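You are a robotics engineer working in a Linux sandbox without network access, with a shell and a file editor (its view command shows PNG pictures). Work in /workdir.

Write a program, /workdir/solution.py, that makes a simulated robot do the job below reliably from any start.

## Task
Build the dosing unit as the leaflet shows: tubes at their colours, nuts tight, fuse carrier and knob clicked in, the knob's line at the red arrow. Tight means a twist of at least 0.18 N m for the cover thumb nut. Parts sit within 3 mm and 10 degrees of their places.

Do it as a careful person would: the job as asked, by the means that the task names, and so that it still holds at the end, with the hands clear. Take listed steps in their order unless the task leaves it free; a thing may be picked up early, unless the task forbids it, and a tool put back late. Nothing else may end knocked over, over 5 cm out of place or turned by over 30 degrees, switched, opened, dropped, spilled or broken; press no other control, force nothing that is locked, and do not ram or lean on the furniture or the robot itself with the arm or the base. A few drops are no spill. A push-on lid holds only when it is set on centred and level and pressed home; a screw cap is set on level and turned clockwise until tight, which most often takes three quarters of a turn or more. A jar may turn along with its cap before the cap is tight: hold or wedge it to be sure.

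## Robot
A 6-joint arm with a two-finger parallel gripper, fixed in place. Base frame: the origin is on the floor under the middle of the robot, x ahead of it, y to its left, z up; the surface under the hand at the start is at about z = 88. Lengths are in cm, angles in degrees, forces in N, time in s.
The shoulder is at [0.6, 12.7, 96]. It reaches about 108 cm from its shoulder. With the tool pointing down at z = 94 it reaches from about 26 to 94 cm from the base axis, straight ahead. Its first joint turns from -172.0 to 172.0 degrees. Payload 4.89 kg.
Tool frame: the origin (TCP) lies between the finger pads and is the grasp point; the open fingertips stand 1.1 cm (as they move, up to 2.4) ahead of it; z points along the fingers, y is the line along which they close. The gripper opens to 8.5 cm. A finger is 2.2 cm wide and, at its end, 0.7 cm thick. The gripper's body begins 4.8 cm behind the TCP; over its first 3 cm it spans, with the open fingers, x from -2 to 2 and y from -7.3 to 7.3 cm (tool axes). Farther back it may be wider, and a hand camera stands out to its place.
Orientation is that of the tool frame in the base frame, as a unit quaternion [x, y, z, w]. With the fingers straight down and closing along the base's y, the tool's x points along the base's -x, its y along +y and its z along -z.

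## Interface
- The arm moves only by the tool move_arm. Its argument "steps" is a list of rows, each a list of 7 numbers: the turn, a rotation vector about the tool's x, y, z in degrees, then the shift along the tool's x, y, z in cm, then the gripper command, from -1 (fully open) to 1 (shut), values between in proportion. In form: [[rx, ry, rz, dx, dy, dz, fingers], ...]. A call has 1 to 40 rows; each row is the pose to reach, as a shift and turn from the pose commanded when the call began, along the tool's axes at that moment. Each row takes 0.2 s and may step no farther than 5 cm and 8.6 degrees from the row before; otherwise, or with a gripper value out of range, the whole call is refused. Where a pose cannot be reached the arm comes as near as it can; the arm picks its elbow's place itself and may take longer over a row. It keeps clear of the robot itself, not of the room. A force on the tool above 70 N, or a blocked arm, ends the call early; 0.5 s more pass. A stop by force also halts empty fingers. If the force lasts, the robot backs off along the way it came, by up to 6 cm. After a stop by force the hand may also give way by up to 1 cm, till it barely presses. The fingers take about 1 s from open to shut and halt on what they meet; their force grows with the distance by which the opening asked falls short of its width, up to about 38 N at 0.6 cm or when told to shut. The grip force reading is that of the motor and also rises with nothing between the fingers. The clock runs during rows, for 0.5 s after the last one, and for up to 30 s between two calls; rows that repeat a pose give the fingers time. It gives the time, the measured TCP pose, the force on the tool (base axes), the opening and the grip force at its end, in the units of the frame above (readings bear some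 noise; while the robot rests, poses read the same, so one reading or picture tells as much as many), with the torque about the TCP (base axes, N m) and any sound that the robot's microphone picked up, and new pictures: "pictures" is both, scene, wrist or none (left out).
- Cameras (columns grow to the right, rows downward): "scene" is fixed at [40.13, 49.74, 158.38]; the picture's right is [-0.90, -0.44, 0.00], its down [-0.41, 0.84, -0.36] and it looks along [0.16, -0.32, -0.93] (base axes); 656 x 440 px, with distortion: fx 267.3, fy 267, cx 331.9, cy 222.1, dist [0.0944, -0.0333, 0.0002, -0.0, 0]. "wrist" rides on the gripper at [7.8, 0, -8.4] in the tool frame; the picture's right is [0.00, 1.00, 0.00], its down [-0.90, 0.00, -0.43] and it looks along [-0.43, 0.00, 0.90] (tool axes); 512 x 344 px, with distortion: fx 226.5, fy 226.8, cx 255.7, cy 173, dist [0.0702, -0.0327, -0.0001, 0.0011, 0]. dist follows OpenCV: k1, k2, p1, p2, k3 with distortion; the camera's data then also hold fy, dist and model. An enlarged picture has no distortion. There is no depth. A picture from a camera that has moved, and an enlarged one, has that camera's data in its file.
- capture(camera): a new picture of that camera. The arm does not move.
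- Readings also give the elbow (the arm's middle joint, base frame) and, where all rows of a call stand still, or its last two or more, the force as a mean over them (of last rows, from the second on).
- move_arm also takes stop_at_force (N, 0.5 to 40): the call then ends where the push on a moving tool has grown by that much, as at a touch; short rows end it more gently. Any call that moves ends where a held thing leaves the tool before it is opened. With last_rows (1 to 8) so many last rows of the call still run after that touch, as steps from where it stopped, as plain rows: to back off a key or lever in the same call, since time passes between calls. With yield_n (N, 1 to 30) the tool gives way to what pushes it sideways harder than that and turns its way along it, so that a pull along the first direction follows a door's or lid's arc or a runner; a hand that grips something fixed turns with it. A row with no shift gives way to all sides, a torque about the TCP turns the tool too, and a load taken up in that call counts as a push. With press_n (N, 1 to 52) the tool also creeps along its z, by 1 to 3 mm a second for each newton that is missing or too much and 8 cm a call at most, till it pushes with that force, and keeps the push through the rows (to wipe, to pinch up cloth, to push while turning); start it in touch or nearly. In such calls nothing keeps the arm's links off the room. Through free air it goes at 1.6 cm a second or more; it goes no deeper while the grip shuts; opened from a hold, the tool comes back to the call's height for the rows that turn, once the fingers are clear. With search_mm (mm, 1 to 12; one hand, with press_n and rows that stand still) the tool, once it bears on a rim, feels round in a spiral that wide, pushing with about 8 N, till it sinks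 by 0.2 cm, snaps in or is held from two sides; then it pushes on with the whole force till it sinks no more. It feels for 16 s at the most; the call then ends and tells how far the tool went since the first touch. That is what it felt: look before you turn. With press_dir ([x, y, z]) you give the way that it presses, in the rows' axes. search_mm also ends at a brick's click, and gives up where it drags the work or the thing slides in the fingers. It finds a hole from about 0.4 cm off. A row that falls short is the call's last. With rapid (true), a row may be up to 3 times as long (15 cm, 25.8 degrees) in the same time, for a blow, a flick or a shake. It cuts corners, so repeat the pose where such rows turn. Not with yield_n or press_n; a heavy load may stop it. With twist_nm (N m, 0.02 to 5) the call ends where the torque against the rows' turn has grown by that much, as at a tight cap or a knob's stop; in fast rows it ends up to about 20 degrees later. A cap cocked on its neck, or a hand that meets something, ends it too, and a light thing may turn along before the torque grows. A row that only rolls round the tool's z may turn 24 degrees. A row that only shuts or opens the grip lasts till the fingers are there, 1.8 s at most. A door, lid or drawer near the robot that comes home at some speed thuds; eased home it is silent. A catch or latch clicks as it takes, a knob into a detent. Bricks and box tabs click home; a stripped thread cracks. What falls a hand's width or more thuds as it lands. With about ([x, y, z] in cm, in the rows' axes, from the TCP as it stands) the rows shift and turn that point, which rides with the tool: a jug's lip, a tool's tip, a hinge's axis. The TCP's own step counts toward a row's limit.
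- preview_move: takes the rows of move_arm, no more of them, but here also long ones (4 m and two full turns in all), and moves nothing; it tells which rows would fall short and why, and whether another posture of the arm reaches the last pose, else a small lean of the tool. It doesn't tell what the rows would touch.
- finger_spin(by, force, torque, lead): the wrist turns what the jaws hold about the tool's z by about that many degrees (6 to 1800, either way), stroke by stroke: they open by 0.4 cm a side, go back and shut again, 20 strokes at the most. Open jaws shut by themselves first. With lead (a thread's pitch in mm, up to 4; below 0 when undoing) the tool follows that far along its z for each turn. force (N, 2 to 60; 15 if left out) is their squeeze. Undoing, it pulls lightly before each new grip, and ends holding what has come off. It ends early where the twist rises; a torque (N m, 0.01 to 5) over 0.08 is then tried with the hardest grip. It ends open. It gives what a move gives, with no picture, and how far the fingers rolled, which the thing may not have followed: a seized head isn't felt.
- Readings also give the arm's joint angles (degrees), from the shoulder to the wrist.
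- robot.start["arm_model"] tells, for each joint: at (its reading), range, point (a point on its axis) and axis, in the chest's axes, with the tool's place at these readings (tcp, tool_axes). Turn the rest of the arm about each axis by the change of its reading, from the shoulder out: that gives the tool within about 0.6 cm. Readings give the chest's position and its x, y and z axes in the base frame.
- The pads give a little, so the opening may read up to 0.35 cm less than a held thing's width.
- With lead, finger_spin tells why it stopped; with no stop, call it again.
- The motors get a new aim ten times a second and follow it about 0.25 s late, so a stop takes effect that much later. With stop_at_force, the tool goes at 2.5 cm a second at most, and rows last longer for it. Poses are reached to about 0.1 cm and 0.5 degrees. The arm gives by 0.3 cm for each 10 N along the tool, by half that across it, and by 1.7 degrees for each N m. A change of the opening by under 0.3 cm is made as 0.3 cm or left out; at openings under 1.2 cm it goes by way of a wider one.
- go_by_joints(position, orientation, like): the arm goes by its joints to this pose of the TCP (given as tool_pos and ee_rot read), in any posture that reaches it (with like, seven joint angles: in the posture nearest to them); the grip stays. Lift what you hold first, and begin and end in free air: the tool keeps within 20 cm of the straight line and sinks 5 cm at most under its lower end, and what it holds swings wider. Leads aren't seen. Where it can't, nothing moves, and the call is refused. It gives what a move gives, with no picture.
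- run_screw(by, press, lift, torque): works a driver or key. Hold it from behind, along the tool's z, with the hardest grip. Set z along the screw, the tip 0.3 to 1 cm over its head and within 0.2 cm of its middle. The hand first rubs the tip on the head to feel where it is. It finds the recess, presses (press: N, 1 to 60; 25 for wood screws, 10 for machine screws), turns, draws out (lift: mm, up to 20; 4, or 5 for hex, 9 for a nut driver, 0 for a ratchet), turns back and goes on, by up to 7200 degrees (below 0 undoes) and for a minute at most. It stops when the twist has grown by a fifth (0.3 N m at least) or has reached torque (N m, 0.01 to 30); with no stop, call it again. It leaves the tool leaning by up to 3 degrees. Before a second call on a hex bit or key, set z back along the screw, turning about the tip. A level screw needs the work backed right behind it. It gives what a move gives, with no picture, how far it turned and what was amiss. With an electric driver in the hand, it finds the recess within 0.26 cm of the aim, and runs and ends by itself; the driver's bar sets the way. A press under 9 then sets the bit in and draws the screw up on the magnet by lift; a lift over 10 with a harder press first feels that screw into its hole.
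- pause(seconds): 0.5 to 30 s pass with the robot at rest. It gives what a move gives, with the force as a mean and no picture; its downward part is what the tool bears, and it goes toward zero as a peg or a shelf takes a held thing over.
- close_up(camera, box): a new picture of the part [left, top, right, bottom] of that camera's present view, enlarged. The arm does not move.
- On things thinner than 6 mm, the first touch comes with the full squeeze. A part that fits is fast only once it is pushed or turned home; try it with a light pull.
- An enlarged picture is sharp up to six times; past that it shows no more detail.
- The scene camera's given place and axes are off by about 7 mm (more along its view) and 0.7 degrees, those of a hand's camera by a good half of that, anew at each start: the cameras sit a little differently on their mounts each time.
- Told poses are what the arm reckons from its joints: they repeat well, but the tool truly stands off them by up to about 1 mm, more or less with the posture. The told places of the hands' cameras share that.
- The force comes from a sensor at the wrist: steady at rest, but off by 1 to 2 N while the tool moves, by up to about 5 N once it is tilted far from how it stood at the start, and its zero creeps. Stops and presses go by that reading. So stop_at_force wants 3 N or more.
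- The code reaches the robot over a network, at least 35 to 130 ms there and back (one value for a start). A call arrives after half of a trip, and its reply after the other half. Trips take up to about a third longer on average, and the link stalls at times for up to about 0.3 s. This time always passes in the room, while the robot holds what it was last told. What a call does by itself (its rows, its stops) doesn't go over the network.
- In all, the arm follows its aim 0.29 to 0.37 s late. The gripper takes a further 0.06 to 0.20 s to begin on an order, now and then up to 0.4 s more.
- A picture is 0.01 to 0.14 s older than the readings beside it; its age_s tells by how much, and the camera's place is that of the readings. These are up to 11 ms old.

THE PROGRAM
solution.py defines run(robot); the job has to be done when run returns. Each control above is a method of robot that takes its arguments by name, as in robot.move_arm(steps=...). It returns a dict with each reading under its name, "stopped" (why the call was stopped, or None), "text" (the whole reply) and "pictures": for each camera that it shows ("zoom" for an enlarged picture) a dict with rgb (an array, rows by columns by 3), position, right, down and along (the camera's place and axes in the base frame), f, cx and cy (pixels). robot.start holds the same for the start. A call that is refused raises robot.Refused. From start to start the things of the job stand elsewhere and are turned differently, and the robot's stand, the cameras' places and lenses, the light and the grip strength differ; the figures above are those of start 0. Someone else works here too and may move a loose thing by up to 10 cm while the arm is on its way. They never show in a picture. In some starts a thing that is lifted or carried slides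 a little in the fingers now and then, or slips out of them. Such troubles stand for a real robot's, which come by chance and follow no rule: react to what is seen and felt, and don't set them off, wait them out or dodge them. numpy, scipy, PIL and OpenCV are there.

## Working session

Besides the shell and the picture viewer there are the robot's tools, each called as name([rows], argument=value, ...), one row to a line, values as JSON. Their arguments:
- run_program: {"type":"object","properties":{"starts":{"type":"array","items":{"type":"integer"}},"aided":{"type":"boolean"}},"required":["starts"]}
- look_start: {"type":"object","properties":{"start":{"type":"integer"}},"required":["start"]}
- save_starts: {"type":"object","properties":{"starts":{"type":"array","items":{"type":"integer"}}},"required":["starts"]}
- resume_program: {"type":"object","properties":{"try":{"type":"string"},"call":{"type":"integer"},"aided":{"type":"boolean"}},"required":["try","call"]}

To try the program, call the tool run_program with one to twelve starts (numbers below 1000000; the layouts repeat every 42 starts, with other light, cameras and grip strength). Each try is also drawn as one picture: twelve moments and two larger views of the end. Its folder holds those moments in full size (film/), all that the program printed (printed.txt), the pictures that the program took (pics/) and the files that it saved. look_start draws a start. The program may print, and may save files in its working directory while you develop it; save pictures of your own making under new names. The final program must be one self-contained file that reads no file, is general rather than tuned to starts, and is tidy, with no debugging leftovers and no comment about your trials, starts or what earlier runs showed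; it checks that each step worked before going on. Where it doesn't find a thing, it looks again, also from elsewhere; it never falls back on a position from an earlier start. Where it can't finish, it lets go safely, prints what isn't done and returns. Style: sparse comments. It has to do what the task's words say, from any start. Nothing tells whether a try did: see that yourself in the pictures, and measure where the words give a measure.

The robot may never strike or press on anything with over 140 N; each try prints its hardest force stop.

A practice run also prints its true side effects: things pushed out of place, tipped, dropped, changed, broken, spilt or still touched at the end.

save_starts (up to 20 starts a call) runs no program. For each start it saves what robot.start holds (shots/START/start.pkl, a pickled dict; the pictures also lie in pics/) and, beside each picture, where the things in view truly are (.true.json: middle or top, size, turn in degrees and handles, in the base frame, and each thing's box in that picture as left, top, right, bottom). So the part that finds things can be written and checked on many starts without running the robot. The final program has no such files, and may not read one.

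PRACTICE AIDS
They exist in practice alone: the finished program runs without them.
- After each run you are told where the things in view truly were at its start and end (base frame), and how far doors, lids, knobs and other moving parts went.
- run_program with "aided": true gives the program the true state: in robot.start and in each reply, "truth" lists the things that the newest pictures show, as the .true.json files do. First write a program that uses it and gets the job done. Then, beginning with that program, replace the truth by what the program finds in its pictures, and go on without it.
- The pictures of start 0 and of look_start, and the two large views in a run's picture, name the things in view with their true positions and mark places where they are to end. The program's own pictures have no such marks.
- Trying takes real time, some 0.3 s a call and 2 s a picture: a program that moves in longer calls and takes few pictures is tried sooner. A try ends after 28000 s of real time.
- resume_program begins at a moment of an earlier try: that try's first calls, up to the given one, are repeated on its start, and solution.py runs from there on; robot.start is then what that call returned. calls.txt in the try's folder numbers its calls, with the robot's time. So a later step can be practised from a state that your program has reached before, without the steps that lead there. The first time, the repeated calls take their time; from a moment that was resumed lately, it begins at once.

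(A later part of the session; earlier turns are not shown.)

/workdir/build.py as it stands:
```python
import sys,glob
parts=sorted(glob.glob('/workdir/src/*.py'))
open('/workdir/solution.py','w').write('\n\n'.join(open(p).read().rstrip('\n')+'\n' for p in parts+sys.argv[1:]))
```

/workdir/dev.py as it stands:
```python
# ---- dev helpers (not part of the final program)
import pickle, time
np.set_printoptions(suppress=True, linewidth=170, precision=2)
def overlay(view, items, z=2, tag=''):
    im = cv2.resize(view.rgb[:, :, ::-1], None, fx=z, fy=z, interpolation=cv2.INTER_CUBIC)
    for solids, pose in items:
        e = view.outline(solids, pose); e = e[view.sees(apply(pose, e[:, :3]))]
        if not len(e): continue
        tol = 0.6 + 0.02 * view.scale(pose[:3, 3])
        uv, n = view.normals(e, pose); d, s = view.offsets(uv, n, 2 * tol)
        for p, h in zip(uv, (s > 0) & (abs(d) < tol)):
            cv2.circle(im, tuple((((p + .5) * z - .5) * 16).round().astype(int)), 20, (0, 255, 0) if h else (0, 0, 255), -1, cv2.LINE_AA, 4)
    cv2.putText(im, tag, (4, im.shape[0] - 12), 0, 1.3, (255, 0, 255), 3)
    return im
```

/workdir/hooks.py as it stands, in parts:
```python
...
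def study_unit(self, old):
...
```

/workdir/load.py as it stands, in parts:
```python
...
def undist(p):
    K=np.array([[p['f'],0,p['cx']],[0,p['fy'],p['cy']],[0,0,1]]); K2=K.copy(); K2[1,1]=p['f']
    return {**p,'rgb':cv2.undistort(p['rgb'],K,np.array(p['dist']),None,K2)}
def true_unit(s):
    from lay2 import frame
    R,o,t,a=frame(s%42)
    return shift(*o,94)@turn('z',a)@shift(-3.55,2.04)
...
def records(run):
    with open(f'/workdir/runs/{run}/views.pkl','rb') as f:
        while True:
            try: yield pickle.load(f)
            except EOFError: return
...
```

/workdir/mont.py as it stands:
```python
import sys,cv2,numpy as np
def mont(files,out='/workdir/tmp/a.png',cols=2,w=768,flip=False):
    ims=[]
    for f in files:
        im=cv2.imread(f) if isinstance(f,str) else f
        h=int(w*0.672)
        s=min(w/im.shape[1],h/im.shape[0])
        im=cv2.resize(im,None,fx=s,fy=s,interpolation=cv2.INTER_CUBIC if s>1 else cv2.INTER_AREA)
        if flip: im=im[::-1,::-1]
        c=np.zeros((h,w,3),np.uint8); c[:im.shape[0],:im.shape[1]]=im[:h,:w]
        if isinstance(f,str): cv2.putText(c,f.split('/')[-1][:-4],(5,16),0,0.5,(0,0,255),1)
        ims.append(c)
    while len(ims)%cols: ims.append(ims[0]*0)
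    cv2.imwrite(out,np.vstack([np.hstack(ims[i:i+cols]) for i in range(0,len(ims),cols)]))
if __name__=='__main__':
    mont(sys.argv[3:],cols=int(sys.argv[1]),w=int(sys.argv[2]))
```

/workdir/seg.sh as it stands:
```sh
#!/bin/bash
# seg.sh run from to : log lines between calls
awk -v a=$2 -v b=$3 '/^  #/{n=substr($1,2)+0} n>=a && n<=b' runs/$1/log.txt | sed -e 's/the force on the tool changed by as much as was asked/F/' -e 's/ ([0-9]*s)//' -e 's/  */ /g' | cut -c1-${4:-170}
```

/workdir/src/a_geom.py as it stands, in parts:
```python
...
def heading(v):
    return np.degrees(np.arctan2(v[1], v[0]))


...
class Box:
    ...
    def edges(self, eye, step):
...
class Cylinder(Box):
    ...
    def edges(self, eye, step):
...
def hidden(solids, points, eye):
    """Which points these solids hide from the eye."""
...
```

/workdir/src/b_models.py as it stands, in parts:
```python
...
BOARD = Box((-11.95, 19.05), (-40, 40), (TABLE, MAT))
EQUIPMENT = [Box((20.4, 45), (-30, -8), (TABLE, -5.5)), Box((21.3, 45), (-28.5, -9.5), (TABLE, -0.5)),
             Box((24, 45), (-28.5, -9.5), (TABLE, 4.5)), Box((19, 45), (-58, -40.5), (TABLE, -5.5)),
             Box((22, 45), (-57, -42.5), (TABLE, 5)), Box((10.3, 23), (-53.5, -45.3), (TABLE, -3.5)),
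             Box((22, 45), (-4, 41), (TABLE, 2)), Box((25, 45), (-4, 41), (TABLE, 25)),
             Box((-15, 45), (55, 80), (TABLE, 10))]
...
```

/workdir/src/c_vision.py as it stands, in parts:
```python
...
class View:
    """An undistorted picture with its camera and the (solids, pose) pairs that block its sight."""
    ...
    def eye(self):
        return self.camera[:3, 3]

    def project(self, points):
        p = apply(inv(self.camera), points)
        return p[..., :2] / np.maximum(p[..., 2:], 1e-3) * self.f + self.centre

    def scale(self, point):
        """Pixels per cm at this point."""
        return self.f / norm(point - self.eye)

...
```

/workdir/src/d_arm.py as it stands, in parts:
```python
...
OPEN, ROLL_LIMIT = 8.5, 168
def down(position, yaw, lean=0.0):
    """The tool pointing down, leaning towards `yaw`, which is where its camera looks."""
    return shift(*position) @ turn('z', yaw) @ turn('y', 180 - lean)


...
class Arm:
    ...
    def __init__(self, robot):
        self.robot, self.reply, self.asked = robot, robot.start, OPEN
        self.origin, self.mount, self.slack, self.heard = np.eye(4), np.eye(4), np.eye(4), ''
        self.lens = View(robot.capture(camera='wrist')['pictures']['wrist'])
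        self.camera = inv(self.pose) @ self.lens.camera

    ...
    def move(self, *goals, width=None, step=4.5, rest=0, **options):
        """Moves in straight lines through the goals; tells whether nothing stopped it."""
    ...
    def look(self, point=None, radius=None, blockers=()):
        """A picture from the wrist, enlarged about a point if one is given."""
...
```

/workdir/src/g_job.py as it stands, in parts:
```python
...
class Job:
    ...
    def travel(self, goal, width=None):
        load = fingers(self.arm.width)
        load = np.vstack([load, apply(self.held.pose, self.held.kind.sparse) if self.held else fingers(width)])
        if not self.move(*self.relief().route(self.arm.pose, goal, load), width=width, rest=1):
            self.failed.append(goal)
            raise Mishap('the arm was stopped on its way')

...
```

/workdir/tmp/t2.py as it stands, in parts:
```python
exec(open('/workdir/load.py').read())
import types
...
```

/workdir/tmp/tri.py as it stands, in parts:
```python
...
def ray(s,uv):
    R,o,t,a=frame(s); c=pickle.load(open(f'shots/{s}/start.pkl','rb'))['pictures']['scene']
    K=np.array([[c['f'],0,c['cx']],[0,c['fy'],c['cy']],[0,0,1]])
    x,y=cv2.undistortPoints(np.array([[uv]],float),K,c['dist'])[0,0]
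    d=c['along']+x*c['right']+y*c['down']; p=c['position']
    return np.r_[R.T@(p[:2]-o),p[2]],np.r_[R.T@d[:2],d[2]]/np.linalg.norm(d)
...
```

```bash
cd /workdir; grep -E "^END" runs/017_start6/log.txt; grep -E "^(=====|MISHAP|STUCK|END)" runs/017_start8/log.txt | cut -c1-200; grep -n "70 N\|blocked\|above" runs/017_start8/log.txt | cut -c1-330
```

```text
END DONE 20 ['279:cover slid 0.3/-1', '307:cover: it left the fingers'] real 2203 cpu 119
===== rotor [ 0.   11.8   0.06] call 94 real 131 cpu 41
===== rotor [0.   0.   0.06] call 108 real 163 cpu 43
===== rotor [  0.   -11.8    0.06] call 122 real 197 cpu 45
===== roller [ 1.8  11.79  0.41] call 136 real 235 cpu 48
===== roller [-1.8  11.81  0.41] call 150 real 278 cpu 53
===== roller [-1.8  -0.01  0.41] call 164 real 316 cpu 57
===== roller [1.8  0.01 0.41] call 178 real 355 cpu 61
===== roller [  1.8  -11.8    0.41] call 192 real 398 cpu 65
===== roller [ -1.8  -11.8    0.41] call 206 real 444 cpu 68
MISHAP 209 there is no room to take it
MISHAP 214 there is no room to take it
MISHAP 219 there is no room to take it
MISHAP 227 it is no longer there
MISHAP 240 there is no room to take it
MISHAP 256 it is no longer there
===== blue tube [ 0.  11.8  0.8] call 275 real 592 cpu 105
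===== pink tube [0.  0.  0.8] call 304 real 672 cpu 109
===== yellow tube [  0.  -11.8   0.8] call 318 real 707 cpu 111
===== cover [ 0.  11.8  2.6] call 332 real 753 cpu 113
===== cover [0.  0.  2.6] call 346 real 795 cpu 116
===== cover [  0.  -11.8   2.6] call 361 real 841 cpu 119
MISHAP 365 the fingers met something
MISHAP 372 the fingers met something
MISHAP 376 the arm was stopped on its way
MISHAP 380 the arm was stopped on its way
MISHAP 384 the arm was stopped on its way
MISHAP 391 the fingers met something
MISHAP 398 the fingers met something
MISHAP 404 the fingers met something
MISHAP 411 the fingers met something
MISHAP 418 the fingers met something
MISHAP 425 the fingers met something
MISHAP 429 the arm was stopped on its way
MISHAP 432 the arm was stopped on its way
MISHAP 439 the fingers met something
STUCK 441 the cover did not go on
===== nut [ 4.56 11.8   2.9 ] call 443 real 1035 cpu 143
===== nut [4.56 0.   2.9 ] call 496 real 1367 cpu 145
===== nut [  4.56 -11.8    2.9 ] call 549 real 1741 cpu 148
STUCK 618 a nut did not come tight
===== knob [-9.4 -5.9  0.2] call 620 real 2207 cpu 150
===== fuse [-9.4  5.9  0. ] call 635 real 2271 cpu 154
END DONE 20 ['209:roller: there is no room to take it', '214:roller: there is no room to take it', '219:roller: there is no room to take it', '227:roller: it is no longer there', '240:roller: there is
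491:  #371 (3s) t579 steps=2 [ 19.94 -36.87   0.01] y14 l32 j-45 F[-1.9, 0.7, 0.1] M-0.15 w2.23 g0.0 stops so far: 1, the hardest at 70 N | stopped in row 2: the force on the tool passed its limit at 70 N (the readings are from after the stop)
492:  #372 (1s) t580 steps=1 stop_a=8 [ 19.89 -36.86  -0.36] y14 l32 j-44 F[-1.3, 1.1, 0.1] M-0.12 w2.23 g0.1 stops so far: 1, the hardest at 70 N | stopped in row 1: the force on the tool changed by as much as was asked
494:  #373 (1s) t582 steps=3 [ 19.89 -36.66  -0.37] y14 l32 j-44 F[-7.7, 2.7, -1.1] M-0.4 w2.76 g0.1 stops so far: 1, the hardest at 70 N
495:  #374 (1s) t583 steps=3 [ 19.95 -36.88   3.64] y14 l32 j-45 F[-1.0, 1.1, -0.8] M-0.11 w2.83 g0.0 stops so far: 1, the hardest at 70 N
497:  #375 (6s) t591 steps=35 [ 19.42 -37.38   5.67] y-151 l41 j117 F[-1.5, 1.0, -0.4] M-0.15 w6.23 g0.1 stops so far: 1, the hardest at 70 N
504:  #380 (2s) t606 steps=7 [ 19.88 -37.15   2.19] y14 l33 j-45 F[-1.4, 0.9, 0.5] M-0.12 w6.23 g0.0 stops so far: 3, the hardest at 74 N | stopped in row 7: the force on the tool passed its limit at 70 N (the readings are from after the stop)
510:  #384 (2s) t619 steps=7 [ 19.35 -37.32   2.56] y-166 l48 j139 F[-0.8, 1.1, 0.9] M-0.13 w6.21 g0.0 stops so far: 4, the hardest at 74 N | stopped in row 7: the force on the tool passed its limit at 70 N (the readings are from after the stop)
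538:  #403 (2s) t663 steps=2 [ 19.15 -37.74   2.03] y-166 l48 j138 F[-2.1, 2.0, 2.2] M-0.28 w4.12 g0.1 stops so far: 5, the hardest at 74 N | stopped in row 2: the force on the tool passed its limit at 70 N (the readings are from after the stop)
575:  #429 (2s) t731 steps=7 [ 19.5  -37.31   2.69] y-166 l48 j139 F[-1.6, 0.9, -0.1] M-0.2 w6.23 g0.1 stops so far: 8, the hardest at 340 N | stopped in row 7: the force on the tool passed its limit at 70 N (the readings are from after the stop)
580:  #432 (2s) t736 steps=8 [ 19.55 -37.27   2.67] y-166 l48 j139 F[-1.9, 0.7, -0.2] M-0.2 w6.23 g0.1 stops so far: 9, the hardest at 340 N | stopped in row 8: the force on the tool passed its limit at 70 N (the readings are from after the stop)
```

View /workdir/runs/017_start8/film.png

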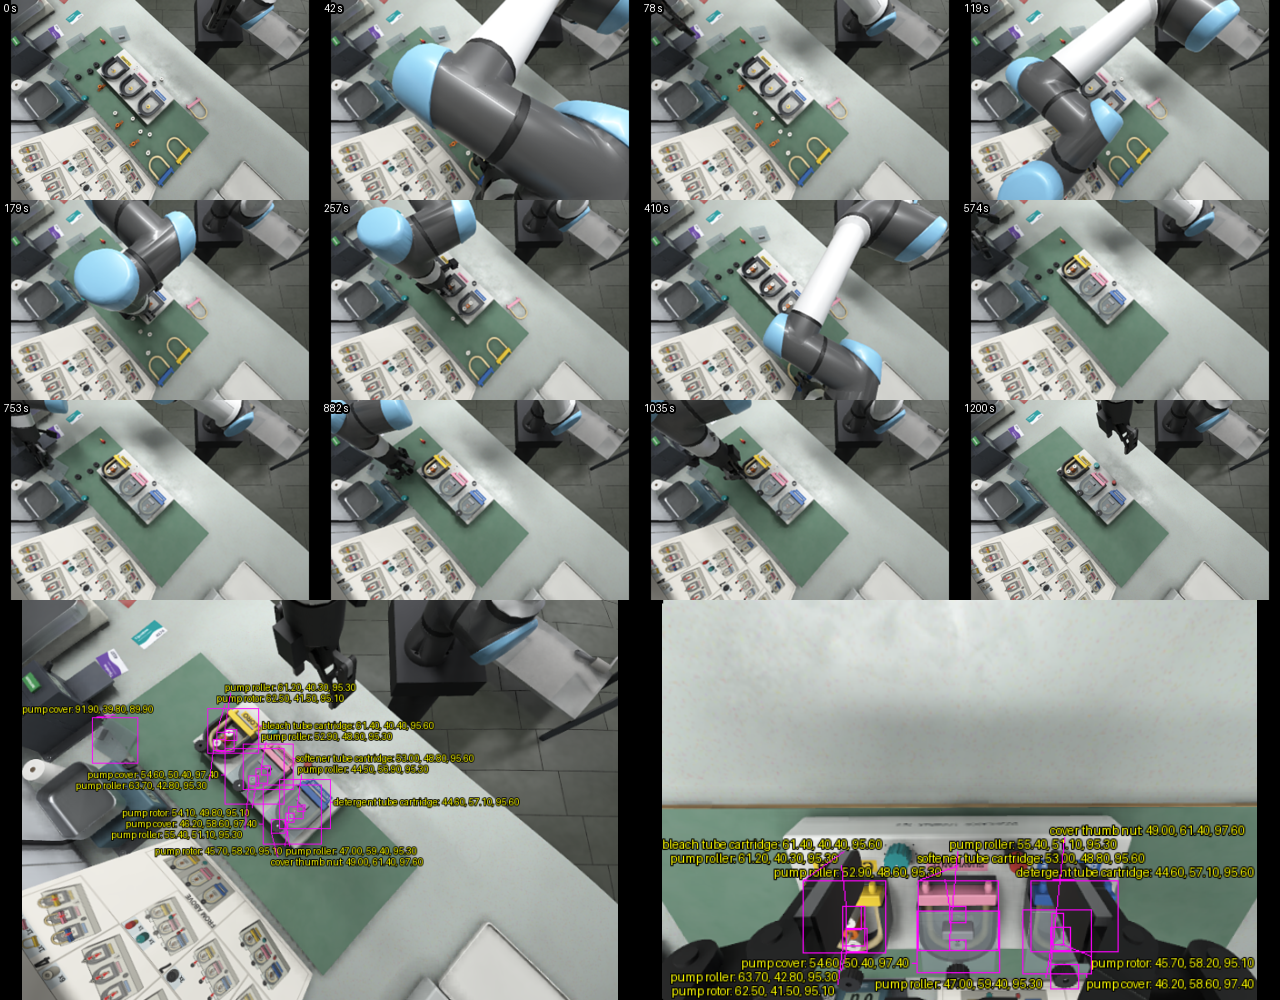

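```bash
cd /workdir && ./seg.sh 017_start8 361 386 190 | sed 's/stops so far: [0-9]*, the hardest at//'; ./seg.sh 017_start8 424 433 190 | sed 's/stops so far: [0-9]*, the hardest at//'; ls runs/017_start8 | tr '\n' ' ' | grep -o "o03[6-9][^ ]*\|o04[0-3][^ ]*" | tr '\n' ' '; ls runs/017_start8/film
```

```text
 #362 t559 steps=21 [ 19.61 -37.26 2.1 ] y-167 l34 j136 F[-5.7, 0.3, 7.1] M-0.43 w6.23 g0.4 
examine 363 cover [ 19.4 -33.8 -4.7] [ 19.62 -34.5 -4.97] yaw103.9 tilt13.1 0.85
plan 5.2 w1.2 [ 19.52 -33.82 -4.64] yaw-166 lean32 tip [-2.3 -0.67 1.09] -> [ 12.18 -32.68 -4.8 ] yaw105.0 tilt0.0
 #364 t562 steps=2 [ 19.99 -36.84 0.03] y-166 l32 j135 F[-6.6, 5.2, 4.7] M-0.14 w2.21 g0.0 
 #365 t563 steps=1 stop_a=8 [ 19.92 -36.8 -0.14] y-166 l32 j136 F[-9.3, 2.5, 1.1] M-0.48 w2.21 g0.0 stopped in row 1: F
MISHAP 365 the fingers met something
 #366 t565 steps=3 [ 19.94 -36.68 -0.18] y-167 l33 j136 F[-3.7, 3.1, 0.8] M-0.21 w2.81 g0.0 
 #367 t566 steps=3 [ 19.92 -37.23 3.88] y-166 l33 j135 F[-1.0, 1.4, -0.2] M-0.14 w2.83 g0.0 
plan 6.3 w1.2 [ 19.52 -33.82 -4.64] yaw14 lean32 tip [-2.3 -0.67 1.09] -> [ 12.49 -32.49 -4.8 ] yaw135.0 tilt0.0
 #368 t574 steps=35 [ 19.9 -37.23 7.88] y8 l31 j-39 F[-2.1, 0.9, 0.2] M-0.15 w6.23 g0.0 
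 #369 t576 steps=5 [ 19.88 -37.17 2.13] y14 l32 j-45 F[-1.5, 0.6, 5.4] M-0.07 w6.23 g0.6 
examine 370 cover [ 19.5 -33.8 -4.6] [ 19.66 -34.46 -4.98] yaw103.9 tilt12.6 0.81
plan 5.7 w1.2 [ 19.56 -33.78 -4.65] yaw14 lean33 tip [-2.3 -0.67 1.09] -> [ 12.49 -32.49 -4.8 ] yaw135.0 tilt0.0
 #371 t579 steps=2 [ 19.94 -36.87 0.01] y14 l32 j-45 F[-1.9, 0.7, 0.1] M-0.15 w2.23 g0.0  70 N | stopped in row 2: the force on the tool passed its limit at 70
 #372 t580 steps=1 stop_a=8 [ 19.89 -36.86 -0.36] y14 l32 j-44 F[-1.3, 1.1, 0.1] M-0.12 w2.23 g0.1  70 N | stopped in row 1: F
MISHAP 372 the fingers met something
 #373 t582 steps=3 [ 19.89 -36.66 -0.37] y14 l32 j-44 F[-7.7, 2.7, -1.1] M-0.4 w2.76 g0.1  70 N
 #374 t583 steps=3 [ 19.95 -36.88 3.64] y14 l32 j-45 F[-1.0, 1.1, -0.8] M-0.11 w2.83 g0.0  70 N
plan 12.9 w1.2 [ 19.56 -33.78 -4.65] yaw-166 lean48 tip [-2.3 -0.55 1.35] -> [-20.82 -0.68 -6. ] yaw105.0 tilt0.0
 #375 t591 steps=35 [ 19.42 -37.38 5.67] y-151 l41 j117 F[-1.5, 1.0, -0.4] M-0.15 w6.23 g0.1  70 N
 #376 t593 steps=6 [ 19.32 -37.33 2.6 ] y-166 l48 j139 F[-1.4, 2.2, -0.2] M-0.24 w6.23 g0.0  74 N | stopped in row 6: the force on the tool passed its limit at
MISHAP 376 the arm was stopped on its way
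 #377 t595 steps=3 [ 19.32 -37.32 2.62] y-166 l48 j139 F[-1.9, 1.8, 0.0] M-0.26 w6.83 g0.1  74 N
 #378 t596 steps=3 [ 19.36 -37.51 6.68] y-166 l48 j139 F[-1.7, 2.2, -0.6] M-0.27 w6.83 g0.1  74 N
plan 15.1 w1.2 [ 19.56 -33.78 -4.65] yaw14 lean33 tip [-2.3 -0.67 1.09] -> [-20.82 -0.68 -6. ] yaw105.0 tilt0.0
 #379 t604 steps=35 [ 19.81 -37.14 8.87] y-2 l26 j-28 F[-1.8, 0.6, -0.4] M-0.11 w6.23 g0.1  74 N
 #380 t606 steps=7 [ 19.88 -37.15 2.19] y14 l33 j-45 F[-1.4, 0.9, 0.5] M-0.12 w6.23 g0.0  74 N | stopped in row 7: the force on the tool passed its limit at 70
MISHAP 380 the arm was stopped on its way
 #381 t608 steps=3 [ 19.88 -37.16 2.21] y14 l33 j-45 F[-1.5, 1.1, 0.6] M-0.13 w6.83 g0.0  74 N
 #382 t609 steps=3 [ 19.92 -37.36 6.21] y14 l33 j-45 F[-1.5, 0.1, -0.1] M-0.11 w6.83 g0.1  74 N
plan 17.2 w1.2 [ 19.56 -33.78 -4.65] yaw-166 lean48 tip [-2.3 -0.55 1.35] -> [-20.82 -0.68 -6. ] yaw105.0 tilt0.0
 #383 t617 steps=35 [ 19.42 -37.29 8.75] y-151 l41 j118 F[-0.9, 1.3, -0.3] M-0.13 w6.23 g0.0  74 N
 #384 t619 steps=7 [ 19.35 -37.32 2.56] y-166 l48 j139 F[-0.8, 1.1, 0.9] M-0.13 w6.21 g0.0  74 N | stopped in row 7: the force on the tool passed its limit at 
MISHAP 384 the arm was stopped on its way
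 #385 t621 steps=3 [ 19.37 -37.33 2.64] y-166 l48 j139 F[-1.1, 1.0, 0.6] M-0.15 w6.83 g0.0  74 N
 #386 t622 steps=3 [ 19.47 -37.52 6.73] y-166 l48 j139 F[-1.5, 1.7, 0.4] M-0.24 w6.83 g0.0  74 N
plan 19.4 w1.2 [ 19.56 -33.78 -4.65] yaw14 lean33 tip [-2.3 -0.67 1.09] -> [-20.82 -0.68 -6. ] yaw105.0 tilt0.0
 #424 t716 steps=2 [ 19.89 -36.83 -0.04] y14 l32 j-45 F[-0.8, 1.2, 0.2] M-0.09 w2.16 g0.1  340 N | stopped in row 2: the force on the tool passed its limit at 
 #425 t717 steps=1 stop_a=8 [ 19.86 -36.72 -0.49] y14 l32 j-45 F[-6.4, 0.3, 1.2] M-0.37 w2.16 g0.1  340 N | stopped in row 1: F
MISHAP 425 the fingers met something
 #426 t719 steps=3 [ 19.87 -36.61 -0.54] y14 l32 j-44 F[-3.2, 2.1, 0.3] M-0.14 w2.71 g0.2  340 N
 #427 t720 steps=3 [ 19.97 -36.91 3.48] y14 l32 j-45 F[-1.3, 0.0, 0.0] M-0.11 w2.76 g0.0  340 N
plan 40.2 w1.2 [ 19.57 -33.77 -4.64] yaw-166 lean48 tip [-2.3 -0.68 1.27] -> [-20.82 -0.68 -6. ] yaw105.0 tilt0.0
 #428 t729 steps=35 [ 19.63 -37.38 6.62] y-151 l41 j118 F[-1.7, 1.2, 0.2] M-0.19 w6.23 g0.1  340 N
 #429 t731 steps=7 [ 19.5 -37.31 2.69] y-166 l48 j139 F[-1.6, 0.9, -0.1] M-0.2 w6.23 g0.1  340 N | stopped in row 7: the force on the tool passed its limit at 
MISHAP 429 the arm was stopped on its way
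 #430 t732 steps=3 [ 19.51 -37.3 2.71] y-166 l48 j139 F[-1.9, 0.7, 0.0] M-0.22 w6.83 g0.1  340 N
 #431 t734 steps=3 [ 19.59 -37.55 6.77] y-166 l48 j139 F[-1.7, 0.4, 0.3] M-0.21 w6.83 g0.1  340 N
plan 43.7 w1.2 [ 19.57 -33.77 -4.64] yaw-166 lean48 tip [-2.3 -0.68 1.27] -> [-20.82 -0.68 -6. ] yaw105.0 tilt0.0
 #432 t736 steps=8 [ 19.55 -37.27 2.67] y-166 l48 j139 F[-1.9, 0.7, -0.2] M-0.2 w6.23 g0.1  340 N | stopped in row 8: the force on the tool passed its limit at
MISHAP 432 the arm was stopped on its way
 #433 t738 steps=3 [ 19.55 -37.24 2.69] y-166 l48 j139 F[-1.8, 1.0, 0.1] M-0.21 w6.83 g0.0  340 N
o0361_seat_cover.jpg o0363_ex_cover.jpg o0370_ex_cover.jpg o0389_ex_cover.jpg o0396_ex_cover.jpg o0402_ex_cover.jpg o0409_ex_cover.jpg o0416_ex_cover.jpg o0423_ex_cover.jpg o0437_ex_cover.jpg 00_0s.png
01_42s.png
02_78s.png
03_119s.png
04_179s.png
05_257s.png
06_410s.png
07_574s.png
08_753s.png
09_882s.png
10_1035s.png
11_1200s.png
```

```bash
cd /workdir && R=runs/017_start8; python3 - <<'E'
import cv2
from mont import mont
R='runs/017_start8/'
a=[cv2.imread(R+'film/'+f) for f in ('00_0s.png','07_574s.png','08_753s.png')]
print(a[0].shape)
mont([i[:i.shape[0]//2,:i.shape[1]//2] for i in a]+[R+'o0363_ex_cover.jpg',R+'o0370_ex_cover.jpg',R+'o0389_ex_cover.jpg'],cols=3,w=600)
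E
grep -n "340 N" $R/log.txt | head -1 | cut -c1-250; ./seg.sh 017_start8 414 424 190 | sed 's/stops so far: [0-9]*, the hardest at//'; ls $R/pics | head -5; ls shots | wc -l
```

```text
(400, 640, 3)
548:  #410 (3s) t681 steps=2 [ 19.9  -36.99   0.03] y14 l32 j-45 F[-1.7, 0.7, 0.3] M-0.13 w2.16 g0.1 stops so far: 6, the hardest at 340 N | stopped in row 2: the force on the tool passed its limit at 340 N (the readings are from after the stop)
 #414 t693 steps=35 [ 19.88 -37.24 5.94] y-160 l31 j128 F[-1.4, 0.3, -0.4] M-0.1 w6.23 g0.1  340 N
 #415 t695 steps=4 [ 19.95 -37.24 2.14] y-166 l33 j135 F[-0.8, 1.8, 6.6] M-0.03 w6.28 g0.7  340 N
examine 416 cover [ 19.6 -33.8 -4.7] [ 19.63 -34.49 -4.98] yaw103.9 tilt13.1 0.87
plan 33.7 w1.2 [ 19.53 -33.82 -4.64] yaw-166 lean32 tip [-2.3 -0.67 1.09] -> [-20.82 -0.68 -6. ] yaw105.0 tilt0.0
 #417 t698 steps=2 [ 19.85 -36.97 0.14] y-166 l32 j136 F[-6.0, 1.8, 2.9] M-0.32 w2.23 g0.0  340 N
 #418 t699 steps=1 stop_a=8 [ 19.8 -36.93 -0.09] y-167 l32 j136 F[-5.6, 0.1, 0.2] M-0.3 w2.23 g0.2  340 N | stopped in row 1: F
MISHAP 418 the fingers met something
 #419 t701 steps=3 [ 19.85 -36.77 -0.14] y-167 l32 j136 F[-4.9, 2.5, 0.1] M-0.25 w2.83 g0.1  340 N
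 #420 t702 steps=3 [ 20. -37.22 3.86] y-166 l32 j136 F[-1.6, 1.0, 0.4] M-0.16 w2.88 g0.1  340 N
plan 36.3 w1.2 [ 19.53 -33.82 -4.64] yaw14 lean32 tip [-2.3 -0.67 1.09] -> [-20.82 -0.68 -6. ] yaw105.0 tilt0.0
 #421 t711 steps=35 [ 19.95 -37.46 7.91] y9 l31 j-39 F[-1.1, 0.7, 0.0] M-0.1 w6.28 g0.0  340 N
 #422 t712 steps=5 [ 19.83 -37.36 2.19] y14 l32 j-45 F[-1.6, 0.3, 6.1] M-0.14 w6.28 g0.9  340 N
examine 423 cover [ 19.5 -33.8 -4.6] [ 19.67 -34.45 -4.97] yaw103.9 tilt12.6 0.83
plan 35.8 w1.2 [ 19.57 -33.77 -4.64] yaw14 lean33 tip [-2.3 -0.67 1.09] -> [-20.82 -0.68 -6. ] yaw105.0 tilt0.0
 #424 t716 steps=2 [ 19.89 -36.83 -0.04] y14 l32 j-45 F[-0.8, 1.2, 0.2] M-0.09 w2.16 g0.1  340 N | stopped in row 2: the force on the tool passed its limit at 
000_scene.json
000_scene.png
000_wrist.json
000_wrist.png
001_wrist.json
45
```

View /workdir/tmp/a.png

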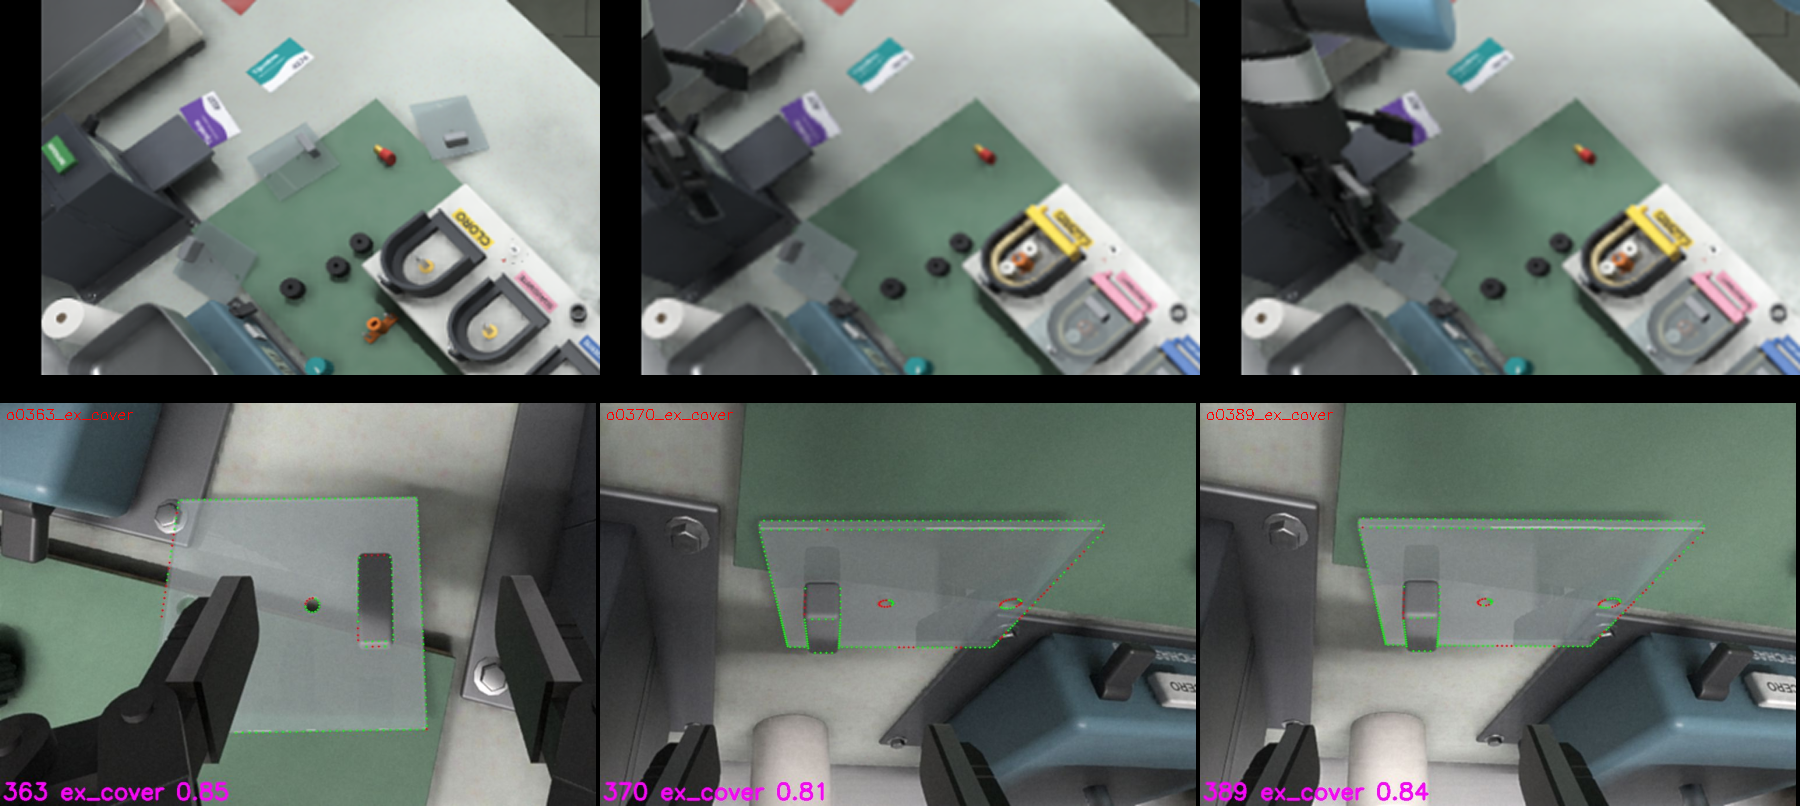

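```bash
cd /workdir && ls shots/8 shots/8/pics; python3 - <<'E'
import json,glob,collections
c=collections.Counter()
for f in glob.glob('shots/*/pics/*.true.json'):
    j=json.load(open(f)); 
    for t in (j if isinstance(j,list) else j.get('things',j)): c[t['name']]+=1
print(c)
E
cat tmp/lay2.py | head -30
```

```text
shots/8:
pics
start.pkl

shots/8/pics:
000_scene.json
000_scene.png
000_scene.true.json
000_wrist.json
000_wrist.png
000_wrist.true.json
Counter({'pump roller': 530, 'pump rotor': 270, 'pump cover': 270, 'cover thumb nut': 100, 'detergent tube cartridge': 90, 'softener tube cartridge': 90, 'bleach tube cartridge': 90})
import json,pickle,numpy as np,cv2
S=14
im=np.full((60*S,100*S,3),255,np.uint8)
def frame(s):
    t=json.load(open(f'/workdir/shots/{s}/pics/000_scene.true.json'))['things']
    det=[x for x in t if x['name'].startswith('det')][0]
    a=np.radians(det['yaw']-180); R=np.array([[np.cos(a),-np.sin(a)],[np.sin(a),np.cos(a)]])
    o=np.array(det['centre'][:2])-R@[11,36.1]
    return R,o,t,np.degrees(a)
if __name__=='__main__':
  col={'pump rotor':(0,128,255),'pump roller':(128,128,128),'pump cover':(255,128,0),'cover thumb nut':(0,0,0)}
  for s in range(42):
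    R,o,t,a=frame(s)
    print(s,round(a),(R.T@o).round(1))
    for x in t:
        p=R.T@(np.array(x['centre'][:2])-o); y=np.radians(x['yaw']-a)
        sx,sy=x['size'][:2]
        Q=np.array([[np.cos(y),-np.sin(y)],[np.sin(y),np.cos(y)]])
        c=np.array([[sx,sy],[sx,-sy],[-sx,-sy],[-sx,sy]])/2@Q.T+p
        px=np.c_[(50-c[:,1])*S,(20-c[:,0])*S].astype(np.int32)
        cv2.polylines(im,[px],True,col.get(x['name'],(255,0,255)),1)
  for i in range(-50,51,10):
    cv2.line(im,((50-i)*S,0),((50-i)*S,9999),(200,255,200)); cv2.putText(im,str(i),((50-i)*S,12),0,.4,0)
    cv2.line(im,(0,(20-i)*S),(9999,(20-i)*S),(200,255,200)); cv2.putText(im,str(i),(0,(20-i)*S),0,.4,0)
  cv2.imwrite('tmp/b.png',im)
```

```bash
cd /workdir && export OMP_NUM_THREADS=1 OPENBLAS_NUM_THREADS=1; cat > tmp/eq.py <<'E'
exec(open('/workdir/load.py').read())
def wire(im,v,solids,z=1,col=(0,0,255),off=(0,0)):
    for b in solids:
        e=b.edges(v.eye,0.3); e=e[~hidden(solids,e[:,:3],v.eye)]
        for p in v.project(e[:,:3]): 
            if abs(p).max()<5000: cv2.circle(im,tuple(((p-off+.5)*z).astype(int)),0,col,-1)
if __name__=='__main__':
  ims=[]
  for s in map(int,sys.argv[1:]):
    st=pickle.load(open(f'shots/{s}/start.pkl','rb')); U=true_unit(s)
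    v=View(undist(st['pictures']['scene']),U)
    c=v.project(np.array([24,-36,0])); h=v.scale(np.array([24,-36,0]))*32; z=300/h
    off=c-[h,h*.672]
    im=cv2.warpAffine(v.rgb[:,:,::-1],np.array([[z,0,(-off[0]+.5)*z],[0,z,(-off[1]+.5)*z]]),(600,403),flags=cv2.INTER_CUBIC)
    im=np.uint8(255*(im/255)**.7)
    wire(im,v,EQUIPMENT[:6]+[BOARD],z,off=off); cv2.putText(im,str(s),(5,25),0,1,(255,0,255),2); ims.append(im); print(s,v.eye.round(0),end=' ')
  mont(ims,cols=3,w=600)
E
python3 tmp/eq.py 8 0 1 2 3 4 5 6 7
```

```text
8 [ 1. 21. 48.] 0 [-28.  38.  64.] 1 [-7. 18. 64.] 2 [-7. 38. 64.] 3 [-17.  27.  64.] 4 [-28.  48.  64.] 5 [-5. 15. 64.] 6 [-24. -28.  64.] 7 [-33. -62.  65.] 
```

View /workdir/tmp/a.png

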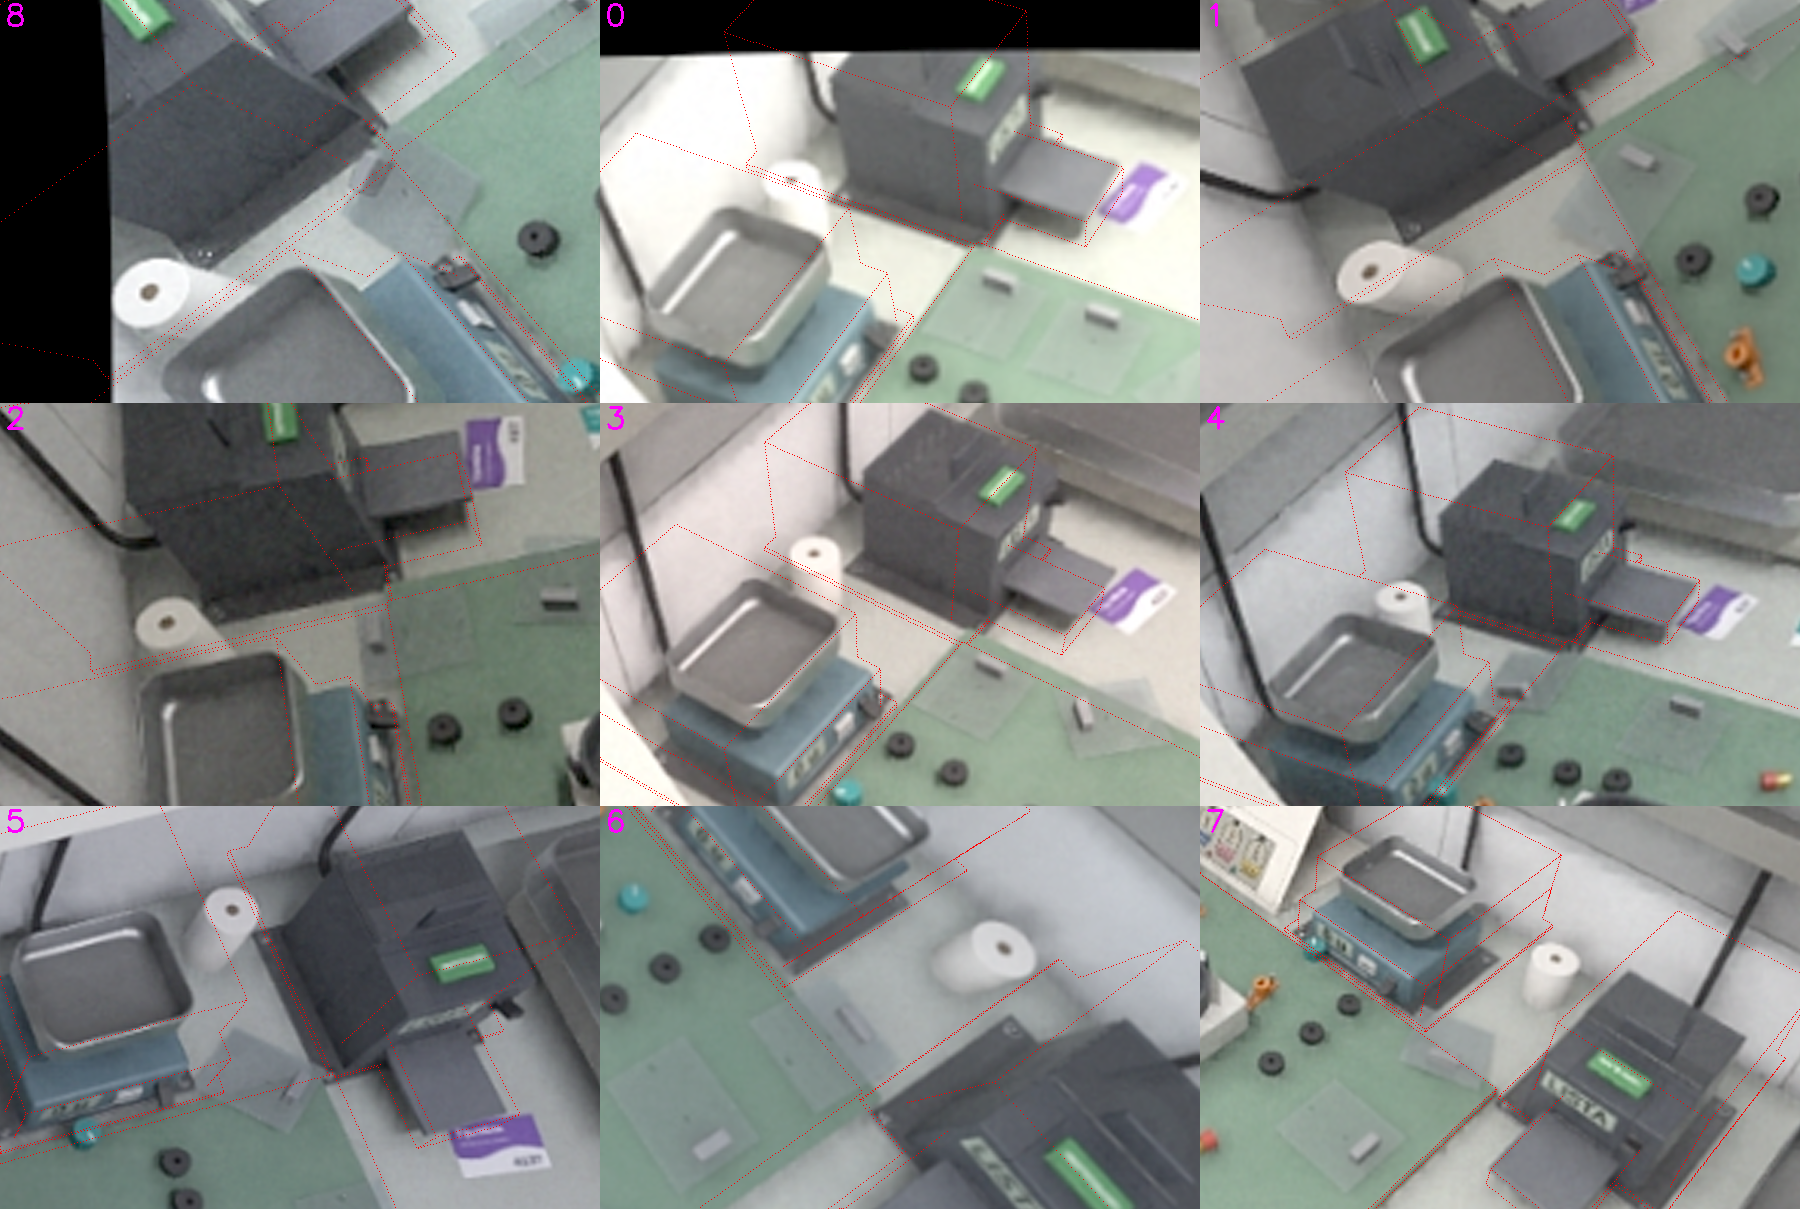

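```bash
cd /workdir && export OMP_NUM_THREADS=1 OPENBLAS_NUM_THREADS=1; cat > tmp/eq2.py <<'E'
exec(open('/workdir/tmp/eq.py').read().split("if __name__")[0])
import json
def wide_views(run):
    s=next(r for r in records(run) if r['tag']=='state'); out=[]
    for f in sorted(glob.glob(f'runs/{run}/pics/*zoom*.json')):
        j=json.load(open(f)); j=j.get('camera',j) if isinstance(j.get('camera'),dict) else j
        if j['f']<400:
            j['rgb']=cv2.imread(f[:-5]+'.png')[:,:,::-1].copy()
            v=View(j,s['origin'],s['mount'])
            if v.eye[2]<40: v.name=run[-7:]+f.split('/')[-1][:4]; out.append(v)
    return out
if __name__=='__main__':
    V={}
    for run in ('017_start8','017_start6','016_start2','016_start3','016_start5'):
        for v in wide_views(run):
            key=(run,*np.round(v.eye/4),round(heading(v.camera[:,2])/30))
            if key not in V: V[key]=dict(rgb=v.rgb,C=v.camera,f=v.f,c=v.centre,name=v.name)
    V=list(V.values()); pickle.dump(V,open('tmp/wide.pkl','wb'))
    for i,v in enumerate(V):
        if v['C'][0,3]>0: print(i,v['name'],v['C'][:3,3].round(0),round(heading(v['C'][:,2])),end=' | ')
    print(V[0]['rgb'].shape)
E
python3 tmp/eq2.py; ls runs/017_start8/pics | wc -l
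```

```text
3 _start8036_ [ 5. 12. 21.] 0 | 11 _start8103_ [  5. -14.  21.] 0 | 14 _start8266_ [  5. -14.  21.] -1 | 16 _start8314_ [ 5. 38.  9.] 0 | 26 _start8414_ [  9. -40.   5.] 15 | 30 _start6033_ [ 7. 12. 20.] 0 | 31 _start6043_ [ 7. 36. 20.] 0 | 37 _start6093_ [  4. -36.  20.] 0 | 38 _start6101_ [  7. -14.  20.] 0 | 39 _start6261_ [ 7. 38. 11.] 0 | 50 _start6343_ [ 12. -34.   9.] -3 | 51 _start6345_ [ 20. -39.  12.] 86 | 52 _start6354_ [  8. -30.  20.] -1 | 58 _start2037_ [ 7. 12. 20.] 0 | 59 _start2044_ [ 6. 35. 21.] 0 | 74 _start21100 [  7. -14.  21.] 0 | 77 _start21116 [  2. -35.  20.] 0 | 82 _start21196 [ 11. -35.  11.] 165 | 90 _start21324 [ 8. -9. 21.] 0 | 94 _start21372 [11. 10. 21.] 0 | 98 _start2338_ [12.  3. 21.] 0 | 99 _start2362_ [11. 12. 21.] 0 | 100 _start2417_ [10. -0. 21.] 0 | 101 _start2905_ [ 6. 38.  9.] 0 | 111 _start3038_ [ 8. 12. 20.] 0 | 112 _start3050_ [ 6. 35. 20.] 0 | 118 _start31001 [11. 11. 20.] 0 | 119 _start31035 [ 7. 38. 11.] 0 | 127 _start31106 [  7. -36.  10.] 1 | 131 _start3113_ [ 5.  7. 20.] 0 | 133 _start31158 [  1. -11.  20.] 0 | 134 _start31164 [  8. -14.  20.] 1 | 146 _start31535 [  7. -25.  20.] -1 | 147 _start31550 [  2. -35.  20.] 0 | 154 _start3638_ [ 10. -13.  20.] 0 | 155 _start3719_ [12.  2. 20.] 0 | 156 _start3779_ [12.  2. 20.] -1 | 157 _start3902_ [12.  8. 20.] 0 | 161 _start5033_ [ 7. 12. 20.] 1 | 162 _start5046_ [ 5. 35. 20.] 1 | 168 _start5076_ [  2. -35.  20.] 0 | 173 _start51025 [ 12. -28.   9.] -60 | 178 _start5136_ [ 5. -1. 20.] 1 | 184 _start5350_ [11.  8. 20.] 1 | 185 _start5425_ [  7. -14.  20.] 0 | 186 _start5528_ [11. 13. 20.] 1 | 187 _start5658_ [ 9. 25. 21.] 1 | 188 _start5823_ [ 7. 38. 11.] 1 | 191 _start5911_ [ 7. 12. 20.] 90 | 192 _start5915_ [  7. -14.  21.] 90 | 193 _start5917_ [  0. -18.  21.] 91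 | 196 _start5925_ [ 7. 36. 21.] 91 | 200 _start5935_ [  7. -38.  20.] 91 | (346, 512, 3)
366
```

```bash
cd /workdir && cat > tmp/surv.py <<'E'
def run(robot):
    J = Job(robot); J.study_unit(); out = []
    for at, yaw, lean in [((3,-36,10),0,35),((3,-60,10),30,35),((-8,-45,10),-70,40),((8,-25,10),-50,40),((14,-33,13),-70,15),((12,-38,12),50,25),((5,-18,10),0,30),((10,0,10),-50,35),((12,-8,10),50,35),((3,20,10),0,35),((10,45,10),-40,35),((3,33,10),70,40),((-12,36,10),40,35)]:
        J.arm.move(down(at, yaw, lean), rest=2, stop_at_force=15) if 0 else J.travel(down(at, yaw, lean), OPEN)
        v = J.arm.look(); out.append(dict(rgb=v.rgb, C=v.camera, f=v.f, c=v.centre, name=str(at)))
    pickle.dump(out, open('wide.pkl', 'wb'))
E
python3 build.py dev.py tmp/surv.py
```

```text
(no output)
```

run_program(starts=[3], aided=true)

```text
start 3: the program ran to its end; ended at 72 s after 44 calls; force stops 0; side effects: none; picture: runs/018_start3/film.png
truly, at the start (base frame, cm): pump rotor middle [55.5, 62.6, 90.2], turned 25.0 degrees; pump roller middle [31.6, 52.5, 90.0], turned -45.0 degrees; pump roller middle [35.1, 56.1, 90.0], turned -45.0 degrees; detergent tube cartridge middle [40.2, 77.1, 90.0], turned -135.0 degrees; pump cover middle [59.8, 12.2, 89.5], turned 67.0 degrees; pump rotor middle [57.9, 56.2, 90.2], turned -137.0 degrees; pump roller middle [60.3, 51.1, 90.0], turned -24.0 degrees; pump roller middle [52.1, 67.4, 90.0], turned 82.0 degrees; softener tube cartridge middle [24.7, 61.6, 90.0], turned -135.0 degrees; pump cover middle [81.5, 17.2, 90.0], turned -180.0 degrees; pump rotor middle [65.7, 48.6, 90.2], turned 35.0 degrees; pump roller middle [43.5, 68.9, 90.0], turned 18.0 degrees; pump roller middle [51.7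, 60.0, 90.0], turned -100.0 degrees; bleach tube cartridge middle [32.5, 69.4, 90.0], turned -135.0 degrees; pump cover middle [87.0, 29.3, 90.0], turned 45.0 degrees; cover thumb nut middle [70.7, 28.1, 89.9], turned 89.0 degrees
truly, at the end (base frame, cm): pump rotor middle [55.5, 62.6, 90.2], turned 25.0 degrees; pump roller middle [31.6, 52.5, 90.0], turned -45.0 degrees; pump roller middle [35.1, 56.1, 90.0], turned -45.0 degrees; detergent tube cartridge middle [40.2, 77.1, 90.0], turned -135.0 degrees; pump cover middle [59.8, 12.2, 89.5], turned 67.0 degrees; pump rotor middle [57.9, 56.2, 90.2], turned -137.0 degrees; pump roller middle [60.3, 51.1, 90.0], turned -24.0 degrees; pump roller middle [52.1, 67.4, 90.0], turned 82.0 degrees; softener tube cartridge middle [24.7, 61.6, 90.0], turned -135.0 degrees; pump cover middle [81.5, 17.2, 90.0], turned -180.0 degrees; pump rotor middle [65.7, 48.6, 90.2], turned 35.0 degrees; pump roller middle [43.5, 68.9, 90.0], turned 18.0 degrees; pump roller middle [51.7, 60.0, 90.0], turned -100.0 degrees; bleach tube cartridge middle [32.5, 69.4, 90.0], turned -135.0 degrees; pump cover middle [87.0, 29.3, 90.0], turned 45.0 degrees; cover thumb nut middle [70.7, 28.1, 89.9], turned 89.0 degrees
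```

```bash
cd /workdir && export OMP_NUM_THREADS=1 OPENBLAS_NUM_THREADS=1; cat > tmp/eq3.py <<'E'
exec(open('/workdir/tmp/eq.py').read().split("if __name__")[0])
W=[View(dict(rgb=r['rgb'],position=r['C'][:3,3],right=r['C'][:3,0],down=r['C'][:3,1],along=r['C'][:3,2],f=r['f'],cx=r['c'][0],cy=r['c'][1])) for r in pickle.load(open('runs/018_start3/wide.pkl','rb'))]
def show(ids,z=1.75,cols=2,eq=True):
    ims=[]
    for i in ids:
        v=W[i]; im=cv2.resize(v.rgb[:,:,::-1],None,fx=z,fy=z,interpolation=cv2.INTER_CUBIC); im=np.uint8(255*(im/255)**.75)
        if eq: wire(im,v,EQUIPMENT+[BOARD],z)
        cv2.putText(im,str(i),(5,25),0,1,(255,0,255),2); ims.append(im)
    cv2.imwrite('tmp/a.png',np.vstack([np.hstack(ims[i:i+cols]) for i in range(0,len(ims),cols)]))
if __name__=='__main__': show(list(map(int,sys.argv[1:])))
E
python3 tmp/eq3.py 0 1 2 3 4 6
```

```text
(no output)
```

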